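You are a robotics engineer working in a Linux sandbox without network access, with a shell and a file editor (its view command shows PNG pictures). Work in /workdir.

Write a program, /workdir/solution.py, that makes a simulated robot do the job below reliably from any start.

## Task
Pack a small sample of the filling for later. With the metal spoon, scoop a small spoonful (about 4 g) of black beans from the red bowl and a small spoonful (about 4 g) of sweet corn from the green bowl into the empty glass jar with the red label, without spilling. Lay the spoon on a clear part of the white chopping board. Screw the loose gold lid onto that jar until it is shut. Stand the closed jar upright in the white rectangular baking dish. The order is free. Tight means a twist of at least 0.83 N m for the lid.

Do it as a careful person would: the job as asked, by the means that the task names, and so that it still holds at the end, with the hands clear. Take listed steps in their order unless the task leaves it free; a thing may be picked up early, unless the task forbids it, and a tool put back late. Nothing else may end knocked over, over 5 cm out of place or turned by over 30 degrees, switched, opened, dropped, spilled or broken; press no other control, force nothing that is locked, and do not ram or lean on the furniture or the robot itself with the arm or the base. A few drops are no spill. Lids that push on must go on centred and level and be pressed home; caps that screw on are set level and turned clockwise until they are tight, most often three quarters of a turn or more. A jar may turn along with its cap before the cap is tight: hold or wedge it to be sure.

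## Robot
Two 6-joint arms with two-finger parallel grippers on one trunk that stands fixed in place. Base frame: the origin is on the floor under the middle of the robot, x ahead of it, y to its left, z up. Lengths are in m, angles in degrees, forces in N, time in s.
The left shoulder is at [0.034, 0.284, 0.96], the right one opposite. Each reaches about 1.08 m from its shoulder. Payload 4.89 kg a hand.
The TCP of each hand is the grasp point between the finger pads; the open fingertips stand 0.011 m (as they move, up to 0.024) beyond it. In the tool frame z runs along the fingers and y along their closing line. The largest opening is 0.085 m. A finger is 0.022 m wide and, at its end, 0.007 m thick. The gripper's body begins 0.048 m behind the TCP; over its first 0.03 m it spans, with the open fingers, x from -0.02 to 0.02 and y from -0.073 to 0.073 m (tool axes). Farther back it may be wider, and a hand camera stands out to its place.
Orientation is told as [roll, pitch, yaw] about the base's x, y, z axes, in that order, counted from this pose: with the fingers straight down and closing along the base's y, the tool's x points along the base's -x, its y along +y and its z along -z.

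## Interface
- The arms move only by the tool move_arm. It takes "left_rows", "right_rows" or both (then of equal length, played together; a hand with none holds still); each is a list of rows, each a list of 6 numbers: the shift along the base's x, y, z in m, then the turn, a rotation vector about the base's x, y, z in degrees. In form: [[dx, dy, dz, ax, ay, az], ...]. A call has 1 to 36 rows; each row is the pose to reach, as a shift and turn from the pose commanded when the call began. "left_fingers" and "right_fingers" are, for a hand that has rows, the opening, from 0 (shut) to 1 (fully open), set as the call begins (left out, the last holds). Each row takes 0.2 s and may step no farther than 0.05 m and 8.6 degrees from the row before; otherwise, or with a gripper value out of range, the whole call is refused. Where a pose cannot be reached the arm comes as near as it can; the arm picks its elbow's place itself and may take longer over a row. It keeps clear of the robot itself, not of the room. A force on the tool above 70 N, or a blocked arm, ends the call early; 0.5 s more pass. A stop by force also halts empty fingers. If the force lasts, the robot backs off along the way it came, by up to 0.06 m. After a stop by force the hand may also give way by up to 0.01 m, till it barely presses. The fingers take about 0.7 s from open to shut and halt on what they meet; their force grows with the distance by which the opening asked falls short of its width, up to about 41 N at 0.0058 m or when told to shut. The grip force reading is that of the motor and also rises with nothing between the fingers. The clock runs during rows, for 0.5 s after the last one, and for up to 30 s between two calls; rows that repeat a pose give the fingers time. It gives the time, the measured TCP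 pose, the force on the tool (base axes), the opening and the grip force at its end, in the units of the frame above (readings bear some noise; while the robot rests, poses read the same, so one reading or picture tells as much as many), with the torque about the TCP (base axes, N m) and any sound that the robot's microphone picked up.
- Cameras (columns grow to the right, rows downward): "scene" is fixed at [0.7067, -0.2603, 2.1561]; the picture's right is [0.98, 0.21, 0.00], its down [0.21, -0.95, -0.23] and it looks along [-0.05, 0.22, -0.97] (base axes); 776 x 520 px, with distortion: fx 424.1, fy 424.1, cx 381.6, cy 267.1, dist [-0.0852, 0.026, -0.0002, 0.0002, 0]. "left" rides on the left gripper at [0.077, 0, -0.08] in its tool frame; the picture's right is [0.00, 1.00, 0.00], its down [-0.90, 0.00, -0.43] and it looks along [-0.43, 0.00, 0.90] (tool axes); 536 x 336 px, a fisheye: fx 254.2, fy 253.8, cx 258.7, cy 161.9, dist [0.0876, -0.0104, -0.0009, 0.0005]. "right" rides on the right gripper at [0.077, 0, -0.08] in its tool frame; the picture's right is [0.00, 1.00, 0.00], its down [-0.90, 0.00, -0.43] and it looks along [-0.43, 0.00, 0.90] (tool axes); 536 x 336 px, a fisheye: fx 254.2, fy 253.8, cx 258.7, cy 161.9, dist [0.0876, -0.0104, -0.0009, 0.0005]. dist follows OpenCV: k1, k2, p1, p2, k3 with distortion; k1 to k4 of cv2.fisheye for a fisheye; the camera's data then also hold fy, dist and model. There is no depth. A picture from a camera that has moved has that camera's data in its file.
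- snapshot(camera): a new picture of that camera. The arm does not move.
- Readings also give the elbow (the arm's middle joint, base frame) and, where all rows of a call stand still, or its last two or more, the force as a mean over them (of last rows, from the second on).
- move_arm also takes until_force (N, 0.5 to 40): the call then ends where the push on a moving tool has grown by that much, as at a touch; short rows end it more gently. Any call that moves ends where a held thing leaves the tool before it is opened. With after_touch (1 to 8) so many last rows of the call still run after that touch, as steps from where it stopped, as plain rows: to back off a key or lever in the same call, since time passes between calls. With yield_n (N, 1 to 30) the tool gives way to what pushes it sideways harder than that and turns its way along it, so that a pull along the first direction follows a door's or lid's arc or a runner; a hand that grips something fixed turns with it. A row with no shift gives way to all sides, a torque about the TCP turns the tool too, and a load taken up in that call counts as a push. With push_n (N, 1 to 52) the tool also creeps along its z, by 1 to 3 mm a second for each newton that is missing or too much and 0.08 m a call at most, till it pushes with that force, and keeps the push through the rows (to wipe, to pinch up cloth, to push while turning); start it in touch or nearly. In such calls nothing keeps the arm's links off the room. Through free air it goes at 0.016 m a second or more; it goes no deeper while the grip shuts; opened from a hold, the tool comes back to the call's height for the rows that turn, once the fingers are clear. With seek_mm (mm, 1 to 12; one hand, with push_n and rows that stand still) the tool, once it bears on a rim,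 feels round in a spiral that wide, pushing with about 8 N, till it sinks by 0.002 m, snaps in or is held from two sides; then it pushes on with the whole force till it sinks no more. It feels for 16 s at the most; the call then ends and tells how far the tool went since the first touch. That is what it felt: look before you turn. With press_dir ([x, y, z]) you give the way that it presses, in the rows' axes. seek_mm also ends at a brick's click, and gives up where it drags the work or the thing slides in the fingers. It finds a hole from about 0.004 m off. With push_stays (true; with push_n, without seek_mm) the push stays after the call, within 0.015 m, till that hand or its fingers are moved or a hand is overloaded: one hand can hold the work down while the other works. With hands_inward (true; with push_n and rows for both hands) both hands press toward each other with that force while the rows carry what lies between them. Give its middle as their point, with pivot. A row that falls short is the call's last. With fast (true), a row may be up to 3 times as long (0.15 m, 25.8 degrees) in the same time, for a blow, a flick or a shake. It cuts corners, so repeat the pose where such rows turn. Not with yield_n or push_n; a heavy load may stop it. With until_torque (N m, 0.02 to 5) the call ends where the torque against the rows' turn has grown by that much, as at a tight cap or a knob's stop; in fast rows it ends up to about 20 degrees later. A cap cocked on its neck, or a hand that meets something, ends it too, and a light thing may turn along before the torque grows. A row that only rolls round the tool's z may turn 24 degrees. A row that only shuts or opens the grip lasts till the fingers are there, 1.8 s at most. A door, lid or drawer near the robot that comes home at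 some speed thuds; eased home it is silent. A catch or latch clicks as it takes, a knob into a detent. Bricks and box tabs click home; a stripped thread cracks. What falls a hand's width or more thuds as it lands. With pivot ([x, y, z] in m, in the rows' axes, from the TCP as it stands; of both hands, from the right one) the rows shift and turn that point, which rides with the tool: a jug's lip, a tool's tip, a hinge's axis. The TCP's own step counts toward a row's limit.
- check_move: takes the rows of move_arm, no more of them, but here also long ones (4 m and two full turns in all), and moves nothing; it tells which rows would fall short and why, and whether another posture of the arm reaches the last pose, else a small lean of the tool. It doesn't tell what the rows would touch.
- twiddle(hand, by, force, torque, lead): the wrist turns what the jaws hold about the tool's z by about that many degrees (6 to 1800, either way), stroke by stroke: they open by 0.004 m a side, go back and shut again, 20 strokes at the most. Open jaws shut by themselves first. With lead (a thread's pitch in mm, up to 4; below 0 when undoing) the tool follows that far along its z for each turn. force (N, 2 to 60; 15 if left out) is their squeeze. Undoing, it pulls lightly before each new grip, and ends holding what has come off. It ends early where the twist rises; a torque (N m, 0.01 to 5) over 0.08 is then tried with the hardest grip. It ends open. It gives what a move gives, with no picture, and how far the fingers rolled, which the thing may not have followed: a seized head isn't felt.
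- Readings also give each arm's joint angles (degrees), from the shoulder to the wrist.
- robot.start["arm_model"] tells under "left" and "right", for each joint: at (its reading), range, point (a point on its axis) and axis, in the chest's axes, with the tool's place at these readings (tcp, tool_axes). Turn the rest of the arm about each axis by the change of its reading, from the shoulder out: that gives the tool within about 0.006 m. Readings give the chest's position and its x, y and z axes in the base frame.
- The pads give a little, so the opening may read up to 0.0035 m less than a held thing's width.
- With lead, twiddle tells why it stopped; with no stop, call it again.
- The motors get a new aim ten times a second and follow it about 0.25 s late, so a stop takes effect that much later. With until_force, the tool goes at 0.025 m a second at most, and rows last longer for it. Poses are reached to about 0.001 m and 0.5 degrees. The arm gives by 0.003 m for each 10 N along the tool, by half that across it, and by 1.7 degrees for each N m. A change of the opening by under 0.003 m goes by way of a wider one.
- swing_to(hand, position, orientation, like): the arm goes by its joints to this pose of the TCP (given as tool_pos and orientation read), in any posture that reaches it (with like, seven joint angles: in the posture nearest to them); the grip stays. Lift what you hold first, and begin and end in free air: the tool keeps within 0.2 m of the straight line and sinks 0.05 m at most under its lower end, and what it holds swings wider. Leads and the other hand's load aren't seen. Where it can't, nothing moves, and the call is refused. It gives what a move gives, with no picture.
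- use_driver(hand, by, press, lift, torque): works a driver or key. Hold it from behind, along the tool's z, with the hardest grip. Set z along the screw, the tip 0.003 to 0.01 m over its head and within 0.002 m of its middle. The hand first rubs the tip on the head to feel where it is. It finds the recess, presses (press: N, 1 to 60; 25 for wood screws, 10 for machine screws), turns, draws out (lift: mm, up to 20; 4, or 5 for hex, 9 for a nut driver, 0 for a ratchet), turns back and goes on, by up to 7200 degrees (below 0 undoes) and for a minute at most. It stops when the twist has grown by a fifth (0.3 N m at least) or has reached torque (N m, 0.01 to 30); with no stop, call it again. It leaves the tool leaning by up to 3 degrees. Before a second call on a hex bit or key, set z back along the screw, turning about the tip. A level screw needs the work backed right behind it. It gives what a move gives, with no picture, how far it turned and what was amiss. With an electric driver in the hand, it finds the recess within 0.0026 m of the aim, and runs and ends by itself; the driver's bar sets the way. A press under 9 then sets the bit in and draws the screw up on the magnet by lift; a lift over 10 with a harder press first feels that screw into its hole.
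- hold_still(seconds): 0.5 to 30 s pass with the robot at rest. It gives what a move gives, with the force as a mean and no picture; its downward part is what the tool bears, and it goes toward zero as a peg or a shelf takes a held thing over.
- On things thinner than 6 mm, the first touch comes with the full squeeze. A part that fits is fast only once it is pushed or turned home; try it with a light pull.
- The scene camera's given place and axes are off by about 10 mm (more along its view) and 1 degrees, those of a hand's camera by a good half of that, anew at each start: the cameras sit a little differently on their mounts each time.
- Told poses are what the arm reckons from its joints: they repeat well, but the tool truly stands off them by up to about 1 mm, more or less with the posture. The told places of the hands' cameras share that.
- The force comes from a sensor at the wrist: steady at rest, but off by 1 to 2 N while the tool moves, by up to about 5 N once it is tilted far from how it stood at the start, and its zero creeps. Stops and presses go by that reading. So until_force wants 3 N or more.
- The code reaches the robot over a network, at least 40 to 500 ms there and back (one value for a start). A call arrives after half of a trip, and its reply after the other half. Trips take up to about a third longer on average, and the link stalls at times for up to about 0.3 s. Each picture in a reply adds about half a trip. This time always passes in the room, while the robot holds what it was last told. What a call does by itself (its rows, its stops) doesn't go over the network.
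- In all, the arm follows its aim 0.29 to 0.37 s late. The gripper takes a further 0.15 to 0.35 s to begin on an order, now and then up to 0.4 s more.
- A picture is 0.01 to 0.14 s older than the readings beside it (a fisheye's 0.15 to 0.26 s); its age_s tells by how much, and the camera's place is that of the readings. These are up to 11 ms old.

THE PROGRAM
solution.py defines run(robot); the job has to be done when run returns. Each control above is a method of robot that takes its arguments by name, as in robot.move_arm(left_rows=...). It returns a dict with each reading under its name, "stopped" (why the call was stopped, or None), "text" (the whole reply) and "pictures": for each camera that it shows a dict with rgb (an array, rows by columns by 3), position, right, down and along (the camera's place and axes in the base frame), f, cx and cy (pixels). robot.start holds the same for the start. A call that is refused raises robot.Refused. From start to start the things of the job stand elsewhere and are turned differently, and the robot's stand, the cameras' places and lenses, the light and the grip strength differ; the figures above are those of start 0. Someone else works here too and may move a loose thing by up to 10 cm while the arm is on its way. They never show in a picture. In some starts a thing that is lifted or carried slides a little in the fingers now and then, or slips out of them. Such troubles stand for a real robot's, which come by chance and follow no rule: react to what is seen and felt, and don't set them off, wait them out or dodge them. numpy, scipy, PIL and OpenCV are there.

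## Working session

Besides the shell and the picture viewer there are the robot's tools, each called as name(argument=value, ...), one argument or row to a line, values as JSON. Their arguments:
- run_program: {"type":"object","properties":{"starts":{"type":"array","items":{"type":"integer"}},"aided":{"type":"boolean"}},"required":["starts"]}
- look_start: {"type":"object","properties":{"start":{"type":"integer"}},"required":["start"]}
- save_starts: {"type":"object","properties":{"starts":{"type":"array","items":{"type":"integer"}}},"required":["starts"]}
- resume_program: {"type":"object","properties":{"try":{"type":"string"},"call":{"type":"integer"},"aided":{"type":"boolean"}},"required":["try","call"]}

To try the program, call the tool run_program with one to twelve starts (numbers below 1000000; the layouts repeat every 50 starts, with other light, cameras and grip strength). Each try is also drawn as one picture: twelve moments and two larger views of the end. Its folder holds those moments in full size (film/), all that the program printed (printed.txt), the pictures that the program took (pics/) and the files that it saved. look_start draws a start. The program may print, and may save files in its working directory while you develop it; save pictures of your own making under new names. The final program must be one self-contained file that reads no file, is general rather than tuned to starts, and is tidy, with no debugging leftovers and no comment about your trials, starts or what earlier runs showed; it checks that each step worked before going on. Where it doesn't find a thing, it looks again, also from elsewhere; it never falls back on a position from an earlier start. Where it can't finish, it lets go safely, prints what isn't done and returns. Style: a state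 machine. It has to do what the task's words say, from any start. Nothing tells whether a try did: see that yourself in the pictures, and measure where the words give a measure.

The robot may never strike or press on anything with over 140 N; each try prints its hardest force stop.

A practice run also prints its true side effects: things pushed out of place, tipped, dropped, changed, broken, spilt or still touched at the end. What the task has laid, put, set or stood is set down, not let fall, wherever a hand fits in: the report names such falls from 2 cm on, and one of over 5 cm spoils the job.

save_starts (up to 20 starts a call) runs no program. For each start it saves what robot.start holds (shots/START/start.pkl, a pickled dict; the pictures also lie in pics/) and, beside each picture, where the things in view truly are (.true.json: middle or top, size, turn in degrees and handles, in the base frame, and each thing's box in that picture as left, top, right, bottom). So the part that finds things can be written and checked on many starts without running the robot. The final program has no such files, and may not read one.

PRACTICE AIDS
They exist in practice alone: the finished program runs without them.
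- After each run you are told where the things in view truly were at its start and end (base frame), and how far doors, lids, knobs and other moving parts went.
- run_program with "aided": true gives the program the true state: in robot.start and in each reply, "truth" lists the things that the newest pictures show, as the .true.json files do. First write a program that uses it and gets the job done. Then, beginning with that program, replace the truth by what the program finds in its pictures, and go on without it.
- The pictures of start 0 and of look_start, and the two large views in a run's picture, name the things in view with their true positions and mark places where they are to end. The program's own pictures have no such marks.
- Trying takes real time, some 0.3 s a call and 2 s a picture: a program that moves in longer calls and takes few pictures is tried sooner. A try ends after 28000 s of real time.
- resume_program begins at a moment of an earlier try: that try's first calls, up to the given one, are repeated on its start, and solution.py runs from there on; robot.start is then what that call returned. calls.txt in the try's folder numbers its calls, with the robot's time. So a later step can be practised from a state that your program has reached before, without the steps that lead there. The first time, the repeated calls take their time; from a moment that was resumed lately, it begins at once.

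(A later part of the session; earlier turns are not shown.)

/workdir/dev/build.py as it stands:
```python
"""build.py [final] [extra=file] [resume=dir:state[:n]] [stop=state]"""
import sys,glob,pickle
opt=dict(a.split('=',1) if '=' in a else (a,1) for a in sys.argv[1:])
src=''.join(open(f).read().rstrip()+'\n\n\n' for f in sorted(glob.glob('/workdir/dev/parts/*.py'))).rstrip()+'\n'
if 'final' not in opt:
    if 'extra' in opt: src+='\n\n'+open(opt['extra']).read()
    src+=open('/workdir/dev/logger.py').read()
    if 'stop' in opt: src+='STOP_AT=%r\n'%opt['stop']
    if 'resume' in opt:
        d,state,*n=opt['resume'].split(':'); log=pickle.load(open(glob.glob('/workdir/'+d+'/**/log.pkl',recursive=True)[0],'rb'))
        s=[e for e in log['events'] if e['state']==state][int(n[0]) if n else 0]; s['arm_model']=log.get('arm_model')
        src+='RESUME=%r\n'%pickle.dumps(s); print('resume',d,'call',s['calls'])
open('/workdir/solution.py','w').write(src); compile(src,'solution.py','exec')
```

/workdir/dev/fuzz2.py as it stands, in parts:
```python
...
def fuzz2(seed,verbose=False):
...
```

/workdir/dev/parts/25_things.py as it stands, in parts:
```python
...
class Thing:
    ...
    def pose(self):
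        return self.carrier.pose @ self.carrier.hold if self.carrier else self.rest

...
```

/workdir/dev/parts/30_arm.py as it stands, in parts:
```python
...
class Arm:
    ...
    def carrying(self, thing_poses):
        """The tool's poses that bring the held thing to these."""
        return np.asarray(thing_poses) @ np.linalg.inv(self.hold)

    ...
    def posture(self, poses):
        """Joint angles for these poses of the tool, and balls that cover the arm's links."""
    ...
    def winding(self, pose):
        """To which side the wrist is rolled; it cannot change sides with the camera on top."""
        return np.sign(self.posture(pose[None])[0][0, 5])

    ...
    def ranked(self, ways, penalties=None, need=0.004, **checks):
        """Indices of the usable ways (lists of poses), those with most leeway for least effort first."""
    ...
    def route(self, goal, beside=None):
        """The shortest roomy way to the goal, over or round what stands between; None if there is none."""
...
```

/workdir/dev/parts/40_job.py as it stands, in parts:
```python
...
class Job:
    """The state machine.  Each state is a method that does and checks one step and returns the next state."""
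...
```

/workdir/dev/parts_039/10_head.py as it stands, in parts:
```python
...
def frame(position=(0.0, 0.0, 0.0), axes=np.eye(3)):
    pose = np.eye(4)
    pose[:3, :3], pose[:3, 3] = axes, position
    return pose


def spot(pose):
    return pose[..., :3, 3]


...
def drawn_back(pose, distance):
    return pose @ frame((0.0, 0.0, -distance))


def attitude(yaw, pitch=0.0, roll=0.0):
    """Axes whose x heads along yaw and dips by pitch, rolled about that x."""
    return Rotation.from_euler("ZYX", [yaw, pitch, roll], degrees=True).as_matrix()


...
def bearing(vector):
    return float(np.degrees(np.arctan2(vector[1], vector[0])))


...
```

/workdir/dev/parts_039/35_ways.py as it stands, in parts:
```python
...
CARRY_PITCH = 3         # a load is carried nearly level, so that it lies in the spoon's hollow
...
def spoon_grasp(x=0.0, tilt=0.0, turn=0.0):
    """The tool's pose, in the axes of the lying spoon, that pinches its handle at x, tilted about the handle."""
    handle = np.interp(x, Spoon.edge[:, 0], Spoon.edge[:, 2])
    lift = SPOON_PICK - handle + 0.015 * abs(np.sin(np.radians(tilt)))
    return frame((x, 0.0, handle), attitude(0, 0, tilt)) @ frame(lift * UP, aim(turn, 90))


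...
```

```bash
cd /workdir; cat dev/parts/30_arm.py
```

```text
# ---------------------------------------------------------------- arms

UPPER_ARM, FOREARM, WRIST_OFFSET, WRIST_LINK, HAND_LENGTH = 0.425, 0.392, 0.134, 0.1, 0.2421
JOINT_RANGES = np.array([(-75, 165), (-48, 107), (17, 160), (-61, 268), (14, 143), (-173, 173)])
WIDEST_GAP = 0.085
CAMERA = np.array([0.077, 0.0, -0.08])
PAD_MIDDLE = 0.011
FLATWISE = 0.0055       # a grip narrower than this has the spoon's handle by its faces, not by its edges
JAR_LEG = 0.045         # how far the jar is carried between two readings of the grip

# Where a hand waits: ahead of its shoulder, outward of it, over the counter.
RESTS = [(0.33, 0.06, 0.33), (0.36, 0.24, 0.33), (0.5, 0.24, 0.38)]

# Paces: how far the tool may go and turn in one row.
BRISK, STEADY, SCOOPING, GENTLE, CREEP = (0.045, 8.0), (0.022, 7.0), (0.012, 5.0), (0.008, 4.0), (0.003, 2.0)


def fingertip(gap):
    """How far the fingertips stand beyond the TCP."""
    return float(np.interp(gap, [0.03, 0.05, 0.064, 0.075, WIDEST_GAP], [0.024, 0.022, 0.0195, 0.016, 0.011]))


def gripper_balls(gap):
    """Balls (x, y, z, radius in the tool's axes) that cover the gripper and its camera."""
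    tip, side = fingertip(gap), gap / 2
    finger = [(0, side + 0.006, tip - 0.01, 0.011), (0, side + 0.007, tip - 0.028, 0.012),
              (0, 0.009 + 0.57 * gap, tip - 0.054, 0.019), (0, 0.043 + 0.15 * gap, -0.07, 0.021)]
    middle = [(0, 0, -0.076, 0.03), (0, 0, -0.112, 0.04), (0, 0, -0.15, 0.04), (0, 0, -0.195, 0.042),
              (0.082, 0, -0.098, 0.022), (0.055, 0, -0.115, 0.016), (-0.04, 0, -0.1, 0.028)]
    return np.array(finger + [(x, -y, z, radius) for x, y, z, radius in finger] + middle)


def balls_at(poses, balls):
    centres = placed(poses, balls[:, :3])
    return np.concatenate([centres, np.broadcast_to(balls[:, 3:], centres.shape[:-1] + (1,))], -1)


def gaps_between(balls, others):
    """For each set of balls, its least distance from the other balls."""
    offsets = balls[..., :, None, :3] - others[:, :3]
    return (np.linalg.norm(offsets, axis=-1) - balls[..., :, None, 3] - others[:, 3]).min(axis=(-1, -2))


class Link:
    """The line to the robot: makes the calls and keeps the newest readings."""

    def __init__(self, robot):
        self.robot, self.readings, self.moved = robot, robot.start, False

    def call(self, control, **arguments):
        try:
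            reply = getattr(self.robot, control)(**arguments)
        except self.robot.Refused as refusal:
            raise Trouble(f"{control} was refused: {refusal}") from refusal
        self.readings = {**self.readings, **reply}
        self.moved = control != "snapshot" and (self.moved or control != "check_move")
        return reply

    def settle(self):
        """Pictures are older than the readings beside them: let the arm come to rest first."""
        if self.moved:
            time.sleep(0.6)


class Arm:
    """One arm: its readings, its kinematics and its moves."""

    def __init__(self, link, name, room):
        self.link, self.name, self.room = link, name, room
        self.side = 1 if name == "left" else -1
        start = link.robot.start
        self.base = np.array(start["chest position"]) + start["arm_model"][name]["point"][0]
        self.partner = None
        self.mount_error = np.zeros(6)
        self.held, self.hold = None, None
        self.grounded = False           # what it holds stands firm and may be let go
        self.aimed = self.pose          # where it was last sent
        self.shunned = []               # such aims at the times when something went wrong

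    def reading(self, what):
        return np.array(self.link.readings[f"{self.name}_{what}"], float)

    @property
    def pose(self):
        turned = Rotation.from_euler("xyz", self.reading("orientation"), degrees=True)
        return frame(self.reading("tool_pos"), turned.as_matrix() @ FINGERS_DOWN)

    @property
    def gap(self):
        return float(self.reading("finger_gap"))

    @property
    def sagging(self):
        return self.held is self.room.jar and self.gap < Jar.girth

    @property
    def spoon_roll(self):
        """How far the held spoon has rolled about its handle, from lying square between the pads."""
        return float(np.degrees(np.arctan2(self.hold[1, 2], -self.hold[1, 1])))

    @property
    def drift(self):
        """How far the spoon has turned between the pads since its handle was gripped."""
        return strides([self.hold, np.linalg.inv(SPOON_GRIP)])[1][0]

    @property
    def drooping(self):
        return self.drift > 5

    @property
    def askew(self):
        return self.gap < FLATWISE or self.drift > 14

    @property
    def cramped(self):
        return self.clearance([self.pose], beside=self.partner.balls()[0])[0] < 0.025

    def take(self, thing):
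        """Note that the thing now rides in this hand."""
        if thing.carrier:
            thing.carrier.part_with_held()
        pose = thing.rest @ thing.lie
        if len(thing.yaws) == 1:
            pose = frame(spot(pose), attitude(bearing(self.pose[:3, 1]) - 90))
        self.held, self.hold = thing, np.linalg.inv(self.pose) @ pose
        thing.carrier, thing.handled = self, True

    def part_with_held(self):
        thing = self.held
        thing.rest, thing.lie, thing.carrier = thing.pose, frame(), None
        self.held, self.hold, self.grounded = None, None, False

    def carrying(self, thing_poses):
        """The tool's poses that bring the held thing to these."""
        return np.asarray(thing_poses) @ np.linalg.inv(self.hold)

    # -- planning

    def posture(self, poses):
        """Joint angles for these poses of the tool, and balls that cover the arm's links."""
        along, camera_side = poses[:, :3, 2], poses[:, :3, 0]
        wrist = spot(poses) - HAND_LENGTH * along
        offset = wrist - self.base
        span = np.maximum(np.hypot(offset[:, 0], offset[:, 1]), WRIST_OFFSET)
        pan = np.arctan2(offset[:, 1], offset[:, 0]) + self.side * np.arcsin(WRIST_OFFSET / span)
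        ahead = np.column_stack([np.cos(pan), np.sin(pan), 0 * pan])
        inward = self.side * np.cross(ahead, UP)
        link = self.side * np.cross(inward, along)
        link /= np.linalg.norm(link, axis=1, keepdims=True) + 1e-9
        knuckle = wrist - WRIST_LINK * link
        forearm_end = knuckle - WRIST_OFFSET * inward
        out, high = ((forearm_end - self.base) * ahead).sum(1), forearm_end[:, 2] - self.base[2]
        bend = np.arccos(np.clip((out ** 2 + high ** 2 - UPPER_ARM ** 2 - FOREARM ** 2)
                                 / (2 * UPPER_ARM * FOREARM), -1, 1))
        lean = np.arctan2(out, high) - np.arctan2(FOREARM * np.sin(bend), UPPER_ARM + FOREARM * np.cos(bend))
        nod = lean + bend + np.arctan2(link[:, 2], (link * ahead).sum(1))
        swivel = np.arccos(np.clip((along * inward).sum(1), -1, 1))
        roll = np.arctan2(self.side * (np.cross(link, camera_side) * along).sum(1), -(link * camera_side).sum(1))
        joints = np.degrees(np.column_stack([-self.side * pan, lean, bend, nod, swivel, roll]))
        joints[:, 3] = (joints[:, 3] + 76.5) % 360 - 76.5
        elbow = self.base + UPPER_ARM * (np.sin(lean)[:, None] * ahead + np.cos(lean)[:, None] * UP)
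        tubes = [(wrist + 0.015 * link, knuckle - 0.015 * link, 4, 0.045),
                 (knuckle, forearm_end - 0.015 * inward, 4, 0.048), (forearm_end, elbow, 8, 0.05),
                 (elbow, elbow + 0.15 * inward, 3, 0.095),
                 (elbow + 0.138 * inward, self.base + 0.138 * inward, 6, 0.08),
                 (self.base + 0.06 * inward, self.base + 0 * inward, 2, 0.075)]
        balls = [np.column_stack([a + share * (b - a), np.full(len(a), radius)])
                 for a, b, count, radius in tubes for share in np.linspace(0, 1, count)]
        return joints, np.stack(balls, 1)

    def reached(self, joints):
        """The tool's poses at these joint angles."""
        pan, lean, bend, nod, swivel, roll = np.radians(joints).T[..., None]
        ahead = np.hstack([np.cos(pan), -self.side * np.sin(pan), 0 * pan])
        inward = self.side * np.cross(ahead, UP)
        upper, fore, link = (np.sin(angle) * ahead + np.cos(angle) * UP
                             for angle in (lean, lean + bend, np.pi / 2 + lean + bend - nod))
        along = np.cos(swivel) * inward + np.sin(swivel) * self.side * np.cross(link, inward)
        camera_side = np.sin(roll) * self.side * np.cross(along, link) - np.cos(roll) * link
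        wrist = self.base + UPPER_ARM * upper + FOREARM * fore + WRIST_OFFSET * inward + WRIST_LINK * link
        axes = np.stack([camera_side, np.cross(along, camera_side), along], -1)
        return np.array([frame(*pose) for pose in zip(wrist + HAND_LENGTH * along, axes)])

    def balls(self, poses=None, gap=None, laden=True):
        """Balls that cover the arm, the gripper and what it holds, at each of these poses."""
        poses = self.pose[None] if poses is None else np.asarray(poses)
        parts = [self.posture(poses)[1], balls_at(poses, gripper_balls(self.gap if gap is None else gap))]
        if laden and self.held:
            parts.append(balls_at(poses @ self.hold, self.held.balls))
        return np.concatenate(parts, 1)

    def fixed_beside(self):
        """The other arm's balls, if it holds something and so does not make way."""
        return self.partner.balls()[0] if self.partner.held else None

    def clearance(self, poses, gap=None, laden=True, ignore=(), beside=None):
        """For each pose: the clearance from the room and from the balls beside it, if any."""
        balls = self.balls(poses, gap, laden)
        clearance = self.room.clearance(balls, ignore)
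        return clearance if beside is None else np.minimum(clearance, gaps_between(balls, beside) - 0.01)

    def leeway(self, poses, **checks):
        """The clearance, shrunk near the end of a joint's range, and negative beyond that."""
        joints = self.posture(np.asarray(poses))[0]
        slack = np.minimum(joints - JOINT_RANGES[:, 0], JOINT_RANGES[:, 1] - joints).min(1)
        return np.minimum(self.clearance(poses, **checks), 0.01 + np.minimum(0.002 * slack, 0.015 * slack))

    def continuous(self, poses):
        return np.abs(np.diff(self.posture(np.asarray(poses))[0], axis=0)).max(initial=0) < 90

    def winding(self, pose):
        """To which side the wrist is rolled; it cannot change sides with the camera on top."""
        return np.sign(self.posture(pose[None])[0][0, 5])

    def effort(self, pose):
        """The farthest that a joint has to turn on the way to this pose."""
        return float(np.ptp(self.posture(np.array([self.pose, pose]))[0], axis=0).max())

    def mishaps(self, way):
        """How often something has gone wrong at a pose of this way."""
        offsets = [np.linalg.inv(pose) @ np.asarray(way) for pose in self.shunned]
        return sum(((np.linalg.norm(spot(offset), axis=1) < 0.02) & (np.einsum("nii->n", offset) > 3.93)).any()
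                   for offset in offsets)

    def ranked(self, ways, penalties=None, need=0.004, **checks):
        """Indices of the usable ways (lists of poses), those with most leeway for least effort first."""
        scores = {}
        for k, way in enumerate(ways):
            room = self.leeway(way, **checks).min()
            if room >= need and self.continuous(way):
                costs = 3e-5 * self.effort(way[0]) + 0.015 * self.mishaps(way) + (penalties[k] if penalties else 0.0)
                scores[k] = min(room, 0.03) - costs
        return sorted(scores, key=scores.get, reverse=True)

    def usable(self, ways, penalties=None, **checks):
        return [ways[k] for k in self.ranked(ways, penalties, **checks)]

    def best(self, ways, penalties=None, **checks):
        for way in self.usable(ways, penalties, **checks):
            return way
        raise OutOfReach(f"the {self.name} hand finds no pose with room enough")

    def route(self, goal, beside=None):
        """The shortest roomy way to the goal, over or round what stands between; None if there is none."""
        start = self.pose
        turn = goal[:3, :3] @ start[:3, :3].T
        twist = np.degrees(np.arctan2(turn[1, 0] - turn[0, 1], turn[0, 0] + turn[1, 1]))
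        shares = np.linspace(0, 1, 25)
        arch = np.minimum(1, 4 * np.minimum(shares, 1 - shares))[:, None]
        bulges = [(0, 0, 0), (-0.12, 0, 0), (-0.06, 0.2 * self.side, 0), (0.1, 0, 0.05)]
        low, high = sorted((start[2, 3], goal[2, 3]))
        levels = [high, *(low + lift for lift in (0.0, 0.03, 0.06, 0.1, 0.15, 0.22))]

        def climbed(pose, level, slant):
            return shifted(pose, max(0.0, level - pose[2, 3]) * (UP + slant * heading(bearing(self.base - spot(pose)))))

        upright = self.held and self.held.level_only
        windings = [(twist, 0), (twist - np.copysign(360, twist), 0)] + [(twist, 360), (twist, -360)] * (not upright)
        ways = []
        for level, slant in itertools.product(levels, (0.0, 0.7)):
            first, last = climbed(start, level, slant), climbed(goal, level, slant)
            by_joints = np.linspace(*self.posture(np.array([first, last]))[0], len(shares))
            middles = [] if upright else [self.reached(by_joints)]
            for yaw, roll in windings:
                middle = between([first, frame(spot(last), attitude(-yaw) @ last[:3, :3])], [0, 1], shares)
                yawed, rolled = (Rotation.from_rotvec(np.outer(shares, UP * angle), degrees=True).as_matrix()
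                                 for angle in (yaw, roll))
                middle[:, :3, :3] = yawed @ middle[:, :3, :3] @ rolled
                middles.append(middle)
            for middle, bulge in itertools.product(middles, bulges):
                ways.append(np.array([start, *map(shifted, middle, arch * bulge), goal]))
        at_start, at_goal = self.leeway([start, goal], beside=beside) - 0.003
        at_ends, squeeze = max(min(at_start, at_goal), -0.02), max(-0.02 - at_start, 0.0)
        best_way, best_room = None, min(0.004, at_ends)
        for way in sorted(ways, key=lambda way: paced(way, 0.03, 8.0)[-1]):
            if self.leeway(way[2::4], beside=beside).min() + squeeze < best_room:
                continue
            fine = subdivided(way)
            rooms = self.leeway(fine, beside=beside) + squeeze * ramp(np.arange(len(fine)), 12, 2)
            room = rooms.min() if self.continuous(fine) else -1.0
            if room >= min(0.015, at_ends):
                return way
            if room > best_room:
                best_way, best_room = way, room
        return best_way

    # -- moving

    def rows(self, poses):
        """The arguments of a call that goes through these poses."""
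        turns = Rotation.from_matrix(poses[:, :3, :3] @ self.pose[:3, :3].T).as_rotvec(degrees=True)
        return {f"{self.name}_rows": np.hstack([spot(poses) - spot(self.pose), turns]).tolist()}

    def would_reach(self, poses):
        """Ask the robot whether it can go through these poses."""
        return f"{self.name} hand would fall short" not in self.link.call("check_move", **self.rows(poses))

    def send(self, poses, gap=None, **options):
        """One call through these poses; tells why it was stopped, if it was."""
        sagged = self.sagging
        if gap is not None:
            options[f"{self.name}_fingers"] = float(gap / WIDEST_GAP)
        stopped = self.link.call("move_arm", **self.rows(poses), **options)["stopped"]
        if self.held and self.gap < self.held.thinnest:
            thing = self.held
            self.part_with_held()
            raise Lost(thing, f"has left the {self.name} hand")
        if self.sagging and not sagged:
            raise Trouble(f"the jar has slid down in the {self.name} hand")
        return stopped

    def follow(self, way, pace=BRISK, **options):
        """Go through the poses, easing in and out; tells whether a touch or a twist ended the move."""
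        way, self.aimed = np.concatenate([[self.pose], way]), way[-1]
        marks = paced(way, *pace)
        calls = max(marks[-1] / 31, strides(way)[0].sum() / JAR_LEG if self.held is self.room.jar else 0.0)
        legs = np.linspace(0, marks[-1], int(np.ceil(calls)) + 1)
        for begin, end in zip(legs, legs[1:]):
            rows = np.arange(int(np.ceil(end - begin)) + 2)
            speeds = np.minimum(1, np.minimum(rows + 1, len(rows) - rows) / 3)
            speeds = speeds if speeds.sum() >= end - begin else np.ones(len(rows))
            poses = between(way, marks, begin + (end - begin) * np.cumsum(speeds) / speeds.sum())
            stopped = self.send(poses, **options)
            if stopped and "asked" in stopped:
                return True
            if stopped:
                raise Trouble(f"the {self.name} arm was stopped: {stopped}")
            if np.linalg.norm(spot(self.pose) - spot(poses[-1])) > 0.009:
                self.shunned.append(poses[-1])
                raise OutOfReach(f"the {self.name} arm fell short of its goal")
        return False

    def go(self, goal, pace=BRISK, **options):
        """Travel to the goal by a clear route; the other arm makes way if it has to and can."""
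        beside, way = self.partner.balls()[0], None
        if self.partner.held or self.clearance([goal], beside=beside)[0] >= min(0.01, self.clearance([goal])[0]):
            way = self.route(goal, beside)
        if way is None and not self.partner.held and (wanted := self.route(goal)) is not None:
            self.partner.rest(self.balls(wanted[::4]).reshape(-1, 4))
            way = self.route(goal, self.partner.balls()[0])
        if way is None:
            raise OutOfReach(f"the {self.name} hand finds no clear route")
        self.follow(way, pace, **options)

    def go_to_any(self, goals, pace=BRISK):
        """Travel to the first of these goals that has a clear route; tells which one that is."""
        for k, goal in enumerate(itertools.islice(goals, 24)):
            with contextlib.suppress(OutOfReach):
                self.go(goal, pace)
                return k
        raise OutOfReach(f"the {self.name} hand finds no place that it can get to")

    def rest(self, beside=None):
        """Withdraw to the arm's own side, clear of these balls, keeping what it holds level."""
        tilts = [self.pose[:3, :3]] + [FINGERS_DOWN] * (not self.held)
        for (x, y, height), tilt in itertools.product(RESTS, tilts):
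            place = at_height(self.base + (x, y * self.side, 0.0), self.room.counter + height)
            ways = [[frame(place, attitude(yaw) @ tilt)] for yaw in range(-180, 180, 15)]
            for k in self.ranked(ways, need=0.012, beside=beside)[:2]:
                if (way := self.route(ways[k][0], self.partner.balls()[0])) is not None:
                    return self.follow(way, STEADY if self.held else BRISK)
        raise OutOfReach(f"the {self.name} hand finds no place to wait at")

    def grip(self, gap):
        """Set the fingers and wait for them."""
        self.send(self.pose[None], gap)

    def let_go(self, gap, distance):
        """Open the fingers and draw the hand back that far."""
        if self.held:
            self.part_with_held()
        self.grip(min(gap, WIDEST_GAP))
        self.follow([drawn_back(self.pose, distance)], STEADY)

    def stand_clear(self):
        """Let go and draw back, if the hand is close to something."""
        if self.held or self.cramped:
            self.let_go(self.gap + 0.03, 0.075)

    def look(self):
        self.link.settle()
        picture = self.link.call("snapshot", camera=self.name)["pictures"][self.name]
        in_the_way = [arm.balls(laden=arm.held is self.room.jar)[0] for arm in (self, self.partner)]
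        return View(picture, self.name, self.mount_error, np.concatenate(in_the_way))

    def viewpoints(self, target, distance, elevation, offside=18.0, yaws=range(0, 360, 15)):
        """Tool poses whose camera sees the target from that far and high, offside of the fingers."""
        poses = []
        for yaw in yaws:
            axes = aim(yaw, elevation - offside)
            poses.append(frame(target - distance * attitude(yaw, elevation)[:, 0] - axes @ CAMERA, axes))
        return poses
```

```bash
cd /workdir; cat dev/parts/35_ways.py; cat dev/fuzz2.py; cat dev/fuzz2.sh
```

```text
# ---------------------------------------------------------------- ways of the spoon

SPOONFUL = 4.0
CRUMB = 0.07            # a spoon that seems to hold less than this is empty
SCATTER = 110           # square mm that a gram of either filling covers in a single layer
PACKING = 1.12          # how much tighter a heap lies on the spoon once it has been carried
CARRY_PITCH = 3         # a load is carried nearly level, so that it lies in the spoon's hollow
SPOON_PICK, LID_PICK = 0.026, 0.0225    # the TCP's height over the thing's foot in a grasp from above
SPOON_GRIP = frame((-0.078, 0.0, 0.003), aim(0, 18)) @ frame((0.0, 0.0, -PAD_MIDDLE))


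def spoon_grasp(x=0.0, tilt=0.0, turn=0.0):
    """The tool's pose, in the axes of the lying spoon, that pinches its handle at x, tilted about the handle."""
    handle = np.interp(x, Spoon.edge[:, 0], Spoon.edge[:, 2])
    lift = SPOON_PICK - handle + 0.015 * abs(np.sin(np.radians(tilt)))
    return frame((x, 0.0, handle), attitude(0, 0, tilt)) @ frame(lift * UP, aim(turn, 90))


def jar_grip(yaw, dip, roll=180):
    """The tool's pose, in the jar's axes, that grips its body from the side."""
    return drawn_back(frame((0.082 + 0.0003 * dip) * UP, aim(yaw, dip, roll)), 0.00022 * dip)


def spoon_at(tip, yaw, pitch, roll=0.0):
    return frame(tip, attitude(yaw, pitch, roll)) @ frame(-Spoon.tip)


def least_pitch(behind, above):
    """The flattest pitch at which the spoon clears a rim that far behind and above its tip."""
    for pitch in np.arange(0.0, 89.0, 0.5):
        along, _, up = attitude(0, pitch) @ np.insert(Spoon.underside, 1, 0, axis=1)[::-1].T
        if np.interp(-behind, along, up) >= above + 0.003 / np.cos(np.radians(pitch)):
            return pitch
    return 89.0


def course(vessel, keys):
    """Fill in a course of the tip (rows: ahead of the axis, height, pitch, roll) so that it clears the rim."""
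    keys = np.array([(*key, 0.0)[:4] for key in keys])
    marks = np.r_[0, np.cumsum(np.ceil(np.abs(np.diff(keys, axis=0) / (0.005, 0.005, 5, 10)).max(1)))]
    rows = np.column_stack([np.interp(np.arange(marks[-1] + 1), marks, values) for values in keys.T])
    rows[:, 2] = [max(pitch, least_pitch(ahead + vessel.mouth, vessel.height - z)) for ahead, z, pitch, _ in rows]
    return rows


def spoon_way(vessel, yaw, rows):
    return np.array([spoon_at(vessel.place + ahead * heading(yaw) + z * UP, yaw, pitch, roll)
                     for ahead, z, pitch, roll in rows])


def showing(bowl):
    """Where the spoon is held up to the cameras."""
    return 0.0, bowl.height + 0.06, CARRY_PITCH


def scooping(bowl):
    """Dip the tip into the filling, push it to the far wall and lift it along the wall."""
    level, wall, bottom = bowl.level, bowl.mouth - 0.0085, bowl.level - bowl.depth
    return course(bowl, [showing(bowl), (-0.01, level + 0.03, 45), (-0.016, level + 0.012, 52), (-0.003, bottom, 52),
                         (0.012, bottom, 38), (wall - 0.02, bottom, 25), (wall - 0.005, bottom + 0.003, 20),
                         (wall - 0.002, level + 0.004, 15), (wall, level + 0.014, 10), (wall, bowl.height + 0.002, 5),
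                         (wall - 0.01, bowl.height + 0.025, CARRY_PITCH), showing(bowl)])


def emptying(bowl, winding):
    """Roll the spoon over, low in the bowl, so that its load falls back."""
    low = (0.02, bowl.level + 0.024, 35)
    return course(bowl, [showing(bowl), low, (*low, -80 * winding), (0.01, bowl.height + 0.02, 25, -30 * winding),
                         showing(bowl)])


def pouring(jar, steepest=68):
    """From just short of the jar, put the tip into its mouth and tip the spoon."""
    keys = [(-0.025, 0.046, CARRY_PITCH), (0.012, 0.03, 8), (0.012, 0.006, 25), (0.012, -0.005, 38),
            (0.008, -0.013, 50), (0.008, -0.018, 62), (0.008 - 0.0002 * (steepest - 68), -0.018, steepest)]
    return course(jar, [(ahead, jar.height + z, pitch) for ahead, z, pitch in keys])


def clear_places(board, view):
    """Poses in which the spoon lies on bare board, each with its distance from all else."""
    chart = Chart((-0.16, -0.136), (0.16, 0.136), 0.002)
    rgb, seen = view.sample(placed(board.pose, chart.points(board.height)))
    bare = seen & (rgb[..., 2] > 0.6 * np.median(rgb[seen][:, 2]))
    free = chart.step * ndimage.distance_transform_edt(np.pad(bare, 1))[1:-1, 1:-1]
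    outline = np.concatenate(mirrored(Spoon.edge, (1, -1, 1)))
    for x, y, yaw in itertools.product(np.linspace(-0.12, 0.12, 17), np.linspace(-0.1, 0.1, 17), range(0, 360, 15)):
        pose = frame((x, y, board.height), attitude(yaw))
        margin = ndimage.map_coordinates(free, chart.cell(placed(pose, outline)).T, order=0).min()
        if margin > 0.008:
            yield board.pose @ pose, margin


def laying(hold, rest, pitch):
    """The tool's way to lay the spoon: its bowl is set down first, then the handle turns down between the pads."""
    from_hub = frame(-Spoon.hub) @ np.linalg.inv(hold) @ frame(PAD_MIDDLE * UP)
    rocked = [rest @ frame(Spoon.hub, attitude(0, angle)) @ from_hub for angle in np.linspace(pitch, 7, 4)]
    way = [drawn_back(frame(spot(pads), rocked[0][:3, :3]), PAD_MIDDLE) for pads in rocked]
    return [raised(way[0], 0.05), *way]


def over_jar(place, yaw, height):
    """The tool's pose that holds the lid's lower edge that high over the rim of a jar at this place."""
    return frame(place + (Jar.height + LID_PICK + height) * UP, aim(yaw, 90))


def disk(cells):
    return cv2.getStructuringElement(cv2.MORPH_ELLIPSE, (cells, cells))


def opened(mask, cells):
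    return ndimage.binary_opening(mask, disk(cells))


def beans_on(rgb, inside, back):
    """Beans are darker and more purple than the back of the spoon's bowl.

    What is darker still is their reflection, or a shadow if the heap is so large that it hides its reflection.
    """
    shade = np.log(smooth(rgb, 1.5) + 6)
    shade -= np.median(shade[inside & back], axis=0)
    light, purple = shade.mean(2), shade @ (0.33, -1.0, 0.67)
    covered = opened(ndimage.binary_closing((purple > 0.045) & (light < -0.25), disk(9)) & inside, 9)
    lit = covered & ~ndimage.binary_dilation(opened(light < -1.45, 9), disk(9))
    return covered if lit.sum() > 0.22 * inside.sum() else lit


def corn_on(rgb, yellow, inside, front):
    """Corn lies in the front of the spoon's bowl; its reflections lie apart, or are darker than it."""
    light = rgb.mean(2) + 3
    covered = opened(ndimage.binary_closing(yellow > 0.5, disk(7)) & inside, 7)
    covered = ndimage.binary_propagation(covered & front, mask=covered)
    if covered.any():
        covered &= ~ndimage.binary_opening(light < 0.55 * np.percentile(light[covered], 65), iterations=2)
    return covered


def load_on(spoon_pose, view, filling):
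    """The area of the spoon's bowl that the filling covers, in square mm."""
    chart = Chart((0.03, -0.026), (0.102, 0.026), 0.0005)
    rim = np.concatenate([Spoon.edge[10:], (Spoon.edge[10:] * (1, -1, 1))[::-1]])
    inside = cv2.fillPoly(np.zeros(chart.shape, np.uint8), [np.round(chart.cell(rim)[:, ::-1]).astype(np.int32)], 1) > 0
    along, points = chart.points(0.013)[..., 0], placed(spoon_pose, chart.points(0.013))
    rgb = view.sample(points)[0]
    if filling == "black":
        covered = beans_on(rgb, inside, along < 0.06)
    else:
        covered = corn_on(rgb, view.sample(points, view.tints[filling])[0], inside, along > 0.07)
    return float(covered.sum() * (1000 * chart.step) ** 2)


def mass_in(jar, view, bowl):
    """The mass of this bowl's filling that lies scattered on the jar's floor, as seen through its mouth."""
    chart = Chart.around((0.0, 0.0), 0.04, 0.0005)
    points = chart.points(0.008)
    inside = np.linalg.norm(points[..., :2], axis=2) < 0.034
    red, green, blue = np.moveaxis(np.log(view.sample(placed(jar.pose, points))[0] + 6), 2, 0)
    if bowl.filling == "black":
        floor = cv2.morphologyEx(red, cv2.MORPH_CLOSE, disk(31))
        covered = red < np.minimum(floor - 0.42, np.median(red[inside]) - 0.25)
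    else:
        yellowness = green - blue - 0.5 * (red - green)
        covered = yellowness > np.percentile(yellowness[inside], 35) + 0.15
    covered = opened(ndimage.binary_closing(covered, disk(5)) & inside, 7)
    patches = np.bincount(ndimage.label(covered)[0].ravel())[1:] * (1000 * chart.step) ** 2
    return float(np.maximum(patches / SCATTER, bowl.piece).sum())
"""fuzz2.py range a b step | seeds | Lk : random layouts, whole state machine, drooping spoon"""
import sys; ARGS2=sys.argv[1:]; sys.argv=sys.argv[:1]
src=open('/workdir/dev/fuzz.py').read()
src=src.replace("(('dish',(0.27,0.41),(0.42,0.59)),('spoon',(-0.08,0.12),(0.64,0.85)),('beans',(-0.06,0.12),(0.36,0.7)),('corn',(-0.05,0.14),(-0.05,0.21)),('jar',(-0.08,0.16),(0.06,0.46)))","(('dish',(0.27,0.44),(0.42,0.61)),('spoon',(-0.08,0.12),(0.62,0.85)),('beans',(-0.06,0.16),(0.32,0.7)),('corn',(-0.06,0.14),(-0.05,0.31)),('jar',(-0.08,0.16),(0.06,0.46)))")
exec(src)
if os.environ.get('GRIP'): SPOON_GRIP = frame((-0.078, 0.0, 0.003), aim(0, float(os.environ['GRIP']))) @ frame((0.0, 0.0, -PAD_MIDDLE))
BOARD=[None]; RNG=[None]; LOAD=[0]
def _sample(s,points):
    x,y=points[...,0]-BOARD[0][0],points[...,1]-BOARD[0][1]
    rgb=np.full(points.shape,200.0); rgb[(np.abs(x-0.005)<0.055)&(np.abs(y)<0.095)]=0; rgb[y>0.165]=0
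    return rgb,np.ones(points.shape[:2],bool)
_V.sample=_sample
def load_on(p,v,f):
    job=JOB[0]; b=job.bowl
    if job.link.robot.state=='pour':
        SEEN[0]=job.link.robot.rows; return LOAD[0]
    if job.room.spoon.laden_from: LOAD[0]=b.cover*RNG[0].choice([0.6,1.0,1.0,1.4])
    return LOAD[0]
_rc=Job.run_course
def rc(self,vessel,*a):
    _rc(self,vessel,*a); LOAD[0]=0
Job.run_course=rc
_grip=Arm.grip
def grip(self,gap):
    rb=self.link.robot; st=rb.state; caller=sys._getframe(1).f_code.co_name
    if gap==0: rb.state={'hand_over':'pass_spoon' if self.name=='right' else 'pass_back','seize_jar':'grip_jar'}.get(caller,st)
    try: _grip(self,gap)
    finally: rb.state=st
Arm.grip=grip
def lower(self,arm,drop):
    thing=arm.held; arm.follow([raised(arm.pose,-drop)],CREEP); arm.let_go(arm.gap+0.02, JAR_BACK if thing is self.room.jar else HOVER); self.room.stand(thing)
Job.lower=lower
def fuzz2(seed,verbose=False):
    global calibrate,print
    if isinstance(seed,str):
        k,n=map(int,seed[1:].split('.')); T=true_things(k); moved=None; front=spot(T['lid'])[0]-0.14; rng=np.random.default_rng(n); slides=n>0
    else: k=seed%20; rng=np.random.default_rng(seed); T,moved,front=layout(rng); slides=rng.random()<0.6
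    RNG[0]=rng; LOAD[0]=0; BOARD[0]=spot(T['board'])
    rb=Dry(k); job=Job(rb); job.room.counter=0.91; JOB[:]=[job]; SEENJ.clear()
    for n,p in T.items(): getattr(job.room,n).rest=p@frame((-0.02*(n=='board'),0,0))
    bare=np.array([(x,y,0.91) for x in np.arange(front+0.02,1.0,0.02) for y in np.arange(-0.5,0.66,0.02)]); bare=bare[[job.room.footroom(p)>0.02 for p in bare]]
    calibrate=lambda *a:({'left':0,'right':0},0.91,bare)
    def refit(views):
        if job.room.spoon.carrier is job.right:
            d=rng.uniform(2,6) if slides and rng.random()<0.35 else rng.normal(0,0.4)
            job.right.hold=np.linalg.inv(frame(axes=np.eye(3)))@job.right.hold; H=job.right.hold; c=frame(np.linalg.inv(H)[:3]@np.r_[PAD_MIDDLE*UP,1])
            job.right.hold=H@c@frame(axes=attitude(0,d,rng.normal(0,0.7)))@np.linalg.inv(c)
    job.locate=lambda *a,**k: True; job.refit=refit
    out=[]; slow=[0]; msgs=[]
    for n in 'survey pick_spoon shift_spoon pass_spoon pass_back scoop pour lay_spoon hold_jar pick_lid set_lid tighten retake_lid carry_jar grip_jar move_jar recover start_afresh give_up'.split():
        def g(f=getattr(job,n),n=n):
            old=getattr(rb,'state',None); rb.state=n; out.append(n); t=time.process_time()
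            try: return f()
            except Trouble:
                if verbose: traceback.print_exc(limit=-3)
                raise
            finally: slow[0]=max(slow[0],time.process_time()-t); rb.state=old
        g.__name__=n; setattr(job,n,g)
    print=lambda *a,**k: msgs.append(' '.join(map(str,a)))
    t=time.process_time(); job.run(job.survey)
    ok='jar in the dish' in job.done; c=collections.Counter(s for s in out if s in('shift_spoon','move_jar','retake_lid','pass_back','start_afresh'))
    _print(seed,'ok' if ok else 'FAIL','slides' if slides else '','| moved',moved,dict(c),'slow %.0f/%.0f'%(slow[0],time.process_time()-t),dict(collections.Counter(m[:60] for m in msgs)),('| '+' '.join('%s %.2f %.2f'%(n,*spot(T[n])[:2]) for n in('spoon','beans','corn','jar','lid','dish'))) if not ok or verbose else '',' '.join(out) if verbose else '',flush=True)
    return job
if ARGS2:
    for s in (range(*map(int,ARGS2[1:4])) if ARGS2[0]=='range' else [a if a[0]=='L' else int(a) for a in ARGS2]): fuzz2(s,bool(os.environ.get('V')))
cd /workdir; export OMP_NUM_THREADS=1 OPENBLAS_NUM_THREADS=1
python3 dev/fuzz2.py range $1 $2 2 > /tmp/f1 2>&1 & python3 dev/fuzz2.py range $(($1+1)) $2 2 > /tmp/f2 2>&1; wait
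cat /tmp/f1 /tmp/f2 > /tmp/f; echo ok $(grep -c " ok " /tmp/f) of $(wc -l < /tmp/f) shift $(grep -c shift_spoon /tmp/f) movejar $(grep -c move_jar /tmp/f) passback $(grep -c "'pass_back'" /tmp/f); grep -v " ok .* {} *$" /tmp/f | cut -c1-420
```

```bash
cd /workdir; nproc; python3 dev/build.py final; awk 'length>120' solution.py; export OMP_NUM_THREADS=1 OPENBLAS_NUM_THREADS=1; (V=1 timeout 200 python3 dev/fuzz2.py L27.2 2>&1 | tail -12 | cut -c1-1500); cat dev/fuzz.py | head -60; cat dev/dry_stubs.py | head -80
```

```text
2
        places = itertools.product((0.55, 0.62, 0.69), np.arange(0, 0.6, 0.1), room.counter + np.array([0.1, 0.16, 0.22]))
  File "/workdir/dev/parts/40_job.py", line 294, in pass_back
    self.hand_over(self.right, (95, 70, 40, 10, -20), spoon_grasp(), (0.004, 0.013))
    ~~~~~~~~~~~~~~^^^^^^^^^^^^^^^^^^^^^^^^^^^^^^^^^^^^^^^^^^^^^^^^^^^^^^^^^^^^^^^^^^
  File "/workdir/dev/parts/40_job.py", line 276, in hand_over
    giver.go_to_any([giver.carrying(offers[k]) for k in taker.ranked(ways, risks, need=0.015, gap=0.04)],
    ~~~~~~~~~~~~~~~^^^^^^^^^^^^^^^^^^^^^^^^^^^^^^^^^^^^^^^^^^^^^^^^^^^^^^^^^^^^^^^^^^^^^^^^^^^^^^^^^^^^^^
                    STEADY if spoon.level_only else BRISK)
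                    ^^^^^^^^^^^^^^^^^^^^^^^^^^^^^^^^^^^^^^
  File "/workdir/dev/parts/30_arm.py", line 351, in go_to_any
    raise OutOfReach(f"the {self.name} hand finds no place that it can get to")
fuzz.OutOfReach: the right hand finds no place that it can get to
L27.2 FAIL slides | moved None {'pass_back': 25, 'start_afresh': 12} slow 1/8 {'pass_back: the right hand finds no place that it can get to': 24, 'Not done: a spoonful from the bean bowl, a spoonful from the': 1} | spoon 0.57 0.42 beans 0.62 0.03 corn 0.67 -0.19 jar 0.49 -0.20 lid 0.55 -0.30 dish 0.92 0.21 survey pick_spoon pass_spoon scoop scoop pass_back recover scoop pass_back recover start_afresh pass_back recover scoop pass_back recover start_afresh pass_back recover scoop pass_back recover start_afresh pass_back recover scoop pass_back recover start_afresh pass_back recover scoop pass_back recover start_afresh pass_back recover scoop pass_back recover start_afresh pass_back recover scoop pass_back recover start_afresh pass_back recover scoop pass_back recover start_afresh pass_back recover scoop pass_back recover start_afresh pass_back recover scoop pass_back recover start_afresh pass_back recover scoop pass_back recover start_afresh pass_back recover scoop pass_back recover start_afresh give_up pass_back
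"""fuzz.py first last : random layouts, kinematics only"""
import sys; ARGS=sys.argv[1:]; __name__='fuzz'
exec(open('/workdir/dev/dry.py').read())
ROOM=Room(0.91)
def rim(n,P):
    th=getattr(ROOM,n); return placed(P,Spoon.edge) if n=='spoon' else placed(P,circle(th.radius,0,24)) if hasattr(th,'radius') else placed(P,np.concatenate(mirrored(strokes(th.edge,longest=0.02)[:,0],*QUARTERS)))
def free(T,n,P,margin):
    r=Room(0.91)
    for m,p in T.items():
        if m!=n: getattr(r,m).rest=p@frame((-0.02*(m=='board'),0,0))
    pts=rim(n,P); return r.footroom(np.vstack([pts,spot(P)]))>margin and pts[:,0].min()>T['front']+0.015 if 'front' in T else None
def layout(rng):
    x0,y0=rng.choice([0.5,0.55,0.55,0.6,0.6]),rng.choice([-0.25,-0.25,-0.3,-0.3,-0.3,-0.35])
    T={'lid':frame((x0,y0,0.91)),'board':frame((x0+0.36,y0+0.03,0.91),attitude(-88))}
    def ok(n,P,margin):
        r=Room(0.91)
        for m,p in T.items():
            if m!=n: getattr(r,m).rest=p@frame((-0.02*(m=='board'),0,0))
        pts=rim(n,P); return r.footroom(np.vstack([pts,spot(P)]))>margin and pts[:,0].min()>x0-0.125 and pts[:,0].max()<1.13+0.05*(n in('dish','board'))
    for n,dx,dy in (('dish',(0.27,0.41),(0.42,0.59)),('spoon',(-0.08,0.12),(0.64,0.85)),('beans',(-0.06,0.12),(0.36,0.7)),('corn',(-0.05,0.14),(-0.05,0.21)),('jar',(-0.08,0.16),(0.06,0.46))):
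        for _ in range(300):
            P=frame((x0+rng.uniform(*dx),y0+rng.uniform(*dy),0.91),attitude(rng.uniform(0,360) if n in('dish','spoon') else 0))
            if ok(n,P,0.035): T[n]=P; break
        else: return layout(rng)
    moved=None
    if rng.random()<0.6:
        n=rng.choice(['spoon','spoon','spoon','jar','jar','lid','lid','beans','corn'])
        for _ in range(100):
            P=shifted(T[n],heading(rng.uniform(0,360))*rng.uniform(0.05,0.1))@frame(axes=attitude(rng.uniform(-25,25)*(n=='spoon')))
            if ok(n,P,0.01): T[n]=P; moved=n; break
    return T,moved,x0-0.14
def fuzz(seed,verbose=False):
    global calibrate
    rng=np.random.default_rng(seed); T,moved,front=layout(rng)
    rb=Dry(seed%20); job=Job(rb); job.room.counter=0.91; JOB[:]=[job]; SEEN[0]=0; SEENJ.clear()
    for n,p in T.items(): getattr(job.room,n).rest=p@frame((-0.02*(n=='board'),0,0))
    bare=np.array([(x,y,0.91) for x in np.arange(front+0.02,1.0,0.02) for y in np.arange(-0.5,0.66,0.02)]); bare=bare[[job.room.footroom(p)>0.02 for p in bare]]
    calibrate=lambda *a:({'left':0,'right':0},0.91,bare)
    def refit(views):
        if job.room.spoon.carrier is job.right and not hasattr(job,'slid'):
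            job.slid=True; pads=frame(PAD_MIDDLE*UP)
            job.right.hold=pads@frame(axes=attitude(0,rng.normal(0,5)))@np.linalg.inv(pads)@job.right.hold@frame((rng.normal(0,0.002),0,0),attitude(0,0,rng.normal(0,9)))
    job.locate=lambda *a,**k: True; job.refit=refit
    state=job.survey; out=[]; fail=None; slow=0
    while state:
        rb.state=state.__name__; t=time.process_time()
        try: state=state()
        except Trouble as e:
            fail=f'{rb.state}: {e}'
            if verbose: traceback.print_exc(limit=-4)
            break
        out.append(rb.state); slow=max(slow,time.process_time()-t)
        if len(out)>25: fail='loop '+' '.join(out[-4:]); break
    odd=[s for s in out if s in('shift_spoon','move_jar','retake_lid','pass_back')]
    print(seed,'FAIL '+fail if fail else 'ok','| moved',moved,*odd,'| injar',len(SEENJ),'slow %.0f'%slow,('| '+' '.join('%s %.2f %.2f'%(n,*spot(T[n])[:2]) for n in('spoon','beans','corn','jar','lid','dish'))) if fail else '',flush=True)
    return job
if ARGS:
    seeds=range(int(ARGS[1]),int(ARGS[2]),int(ARGS[3])) if ARGS[0]=='range' else map(int,ARGS)
    for s in seeds: fuzz(s,ARGS[0]!='range')
class _V:
    def sample(s,points):
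        rgb=np.full(points.shape,200.0); rgb[(np.abs(points[...,0]-0.965)<0.05)&(np.abs(points[...,1]+0.27)<0.095)]=0; rgb[points[...,1]>-0.105]=0
        return rgb,np.ones(points.shape[:2],bool)
Arm.look=lambda self:_V()
Dry.twiddle=lambda s,**a: dict({**s.r,'fingers rolled':109},text='the twist at the wrist rose to the torque asked for',stopped='the twist at the wrist rose to the torque asked for')
_mv=Dry.move_arm
Dry.move_arm=lambda s,**a: dict(_mv(s,**a),text='')
_print=print
def print(*a,**k):
    if isinstance(a[0],int): _print(*a,**k)
```

```bash
cd /workdir; cat > /tmp/dbg.py <<'EOF'
import sys; sys.argv=['x']
exec(open('/workdir/dev/fuzz2.py').read())
seed=os.environ['S']; seed=seed if seed[0]=='L' else int(seed)
class Stop(Exception): pass
_pb=Job.pass_back
def pb(self):
    room,spoon,giver,taker=self.room,self.room.spoon,self.right,self.left
    _print('laden',spoon.level_only,'winding',giver.winding(giver.pose),'drift',giver.drift,'joints',giver.posture(giver.pose[None])[0].round(), 'yaw',bearing(spoon.pose[:3,0]),spot(spoon.pose))
    pitch = CARRY_PITCH if spoon.level_only else 15
    for yaw in range(-90,181,15):
        res=[]
        for turn in (0,180):
            grasp=spoon_grasp(0,0,turn)
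            places = list(itertools.product((0.48,0.55, 0.62, 0.69), np.arange(-0.3, 0.6, 0.1), room.counter + np.array([0.1, 0.16, 0.22,0.28])))
            offers = [frame(place, attitude(yaw, pitch)) @ spoon.lie for place in places]
            a=[offers[k] for k in giver.ranked([[giver.carrying(offer)] for offer in offers], need=0.02)]
            b=[o for o in a if giver.winding(giver.carrying(o))==giver.winding(giver.pose)]
            c=[b[k] for k in taker.ranked([[drawn_back(o @ grasp, 0.05), o @ grasp] for o in b],need=0.015,gap=0.04)]
            res.append((len(a),len(b),len(c),sum(giver.route(giver.carrying(o)) is not None for o in c[:4])))
        _print(yaw,res)
    raise Stop
Job.pass_back=pb
try: fuzz2(seed)
except Stop: pass
EOF
export OMP_NUM_THREADS=1 OPENBLAS_NUM_THREADS=1; S=L27.2 timeout 200 python3 /tmp/dbg.py > /tmp/o1 2>&1 & S=4045 timeout 200 python3 /tmp/dbg.py > /tmp/o2 2>&1; wait; cat /tmp/o1 /tmp/o2
```

```text
laden True winding -1.0 drift 10.69480473758058 joints [[  49.   23.  129.  225.  128. -170.]] yaw 9.999999999999991 [0.5229 0.0094 1.0308]
-90 [(3, 3, 1, 0), (3, 3, 1, 0)]
-75 [(1, 1, 1, 0), (1, 1, 1, 0)]
-60 [(0, 0, 0, 0), (0, 0, 0, 0)]
-45 [(0, 0, 0, 0), (0, 0, 0, 0)]
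-30 [(0, 0, 0, 0), (0, 0, 0, 0)]
-15 [(0, 0, 0, 0), (0, 0, 0, 0)]
0 [(0, 0, 0, 0), (0, 0, 0, 0)]
15 [(1, 0, 0, 0), (1, 0, 0, 0)]
30 [(6, 0, 0, 0), (6, 0, 0, 0)]
45 [(12, 0, 0, 0), (12, 0, 0, 0)]
60 [(10, 0, 0, 0), (10, 0, 0, 0)]
75 [(24, 0, 0, 0), (24, 0, 0, 0)]
90 [(36, 0, 0, 0), (36, 0, 0, 0)]
105 [(44, 0, 0, 0), (44, 0, 0, 0)]
120 [(41, 0, 0, 0), (41, 0, 0, 0)]
135 [(30, 0, 0, 0), (30, 0, 0, 0)]
150 [(13, 0, 0, 0), (13, 0, 0, 0)]
165 [(5, 0, 0, 0), (5, 0, 0, 0)]
180 [(3, 3, 1, 0), (3, 3, 1, 0)]
laden False winding -1.0 drift 12.258624714640547 joints [[  42.   21.  141.  237.  142. -172.]] yaw -10.000000000000014 [ 0.5128 -0.1822  1.033 ]
-90 [(11, 11, 4, 2), (11, 11, 4, 2)]
-75 [(2, 2, 2, 0), (2, 2, 2, 0)]
-60 [(0, 0, 0, 0), (0, 0, 0, 0)]
-45 [(0, 0, 0, 0), (0, 0, 0, 0)]
-30 [(4, 4, 0, 0), (4, 4, 0, 0)]
-15 [(17, 17, 0, 0), (17, 17, 0, 0)]
0 [(24, 24, 10, 4), (24, 24, 11, 4)]
15 [(39, 31, 19, 4), (39, 31, 30, 4)]
30 [(26, 4, 0, 0), (26, 4, 4, 4)]
45 [(41, 0, 0, 0), (41, 0, 0, 0)]
60 [(83, 0, 0, 0), (83, 0, 0, 0)]
75 [(104, 0, 0, 0), (104, 0, 0, 0)]
90 [(97, 0, 0, 0), (97, 0, 0, 0)]
105 [(92, 0, 0, 0), (92, 0, 0, 0)]
120 [(71, 0, 0, 0), (71, 0, 0, 0)]
135 [(42, 0, 0, 0), (42, 0, 0, 0)]
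150 [(22, 0, 0, 0), (22, 0, 0, 0)]
165 [(12, 5, 3, 3), (12, 5, 3, 3)]
180 [(5, 5, 4, 1), (5, 5, 4, 1)]
```

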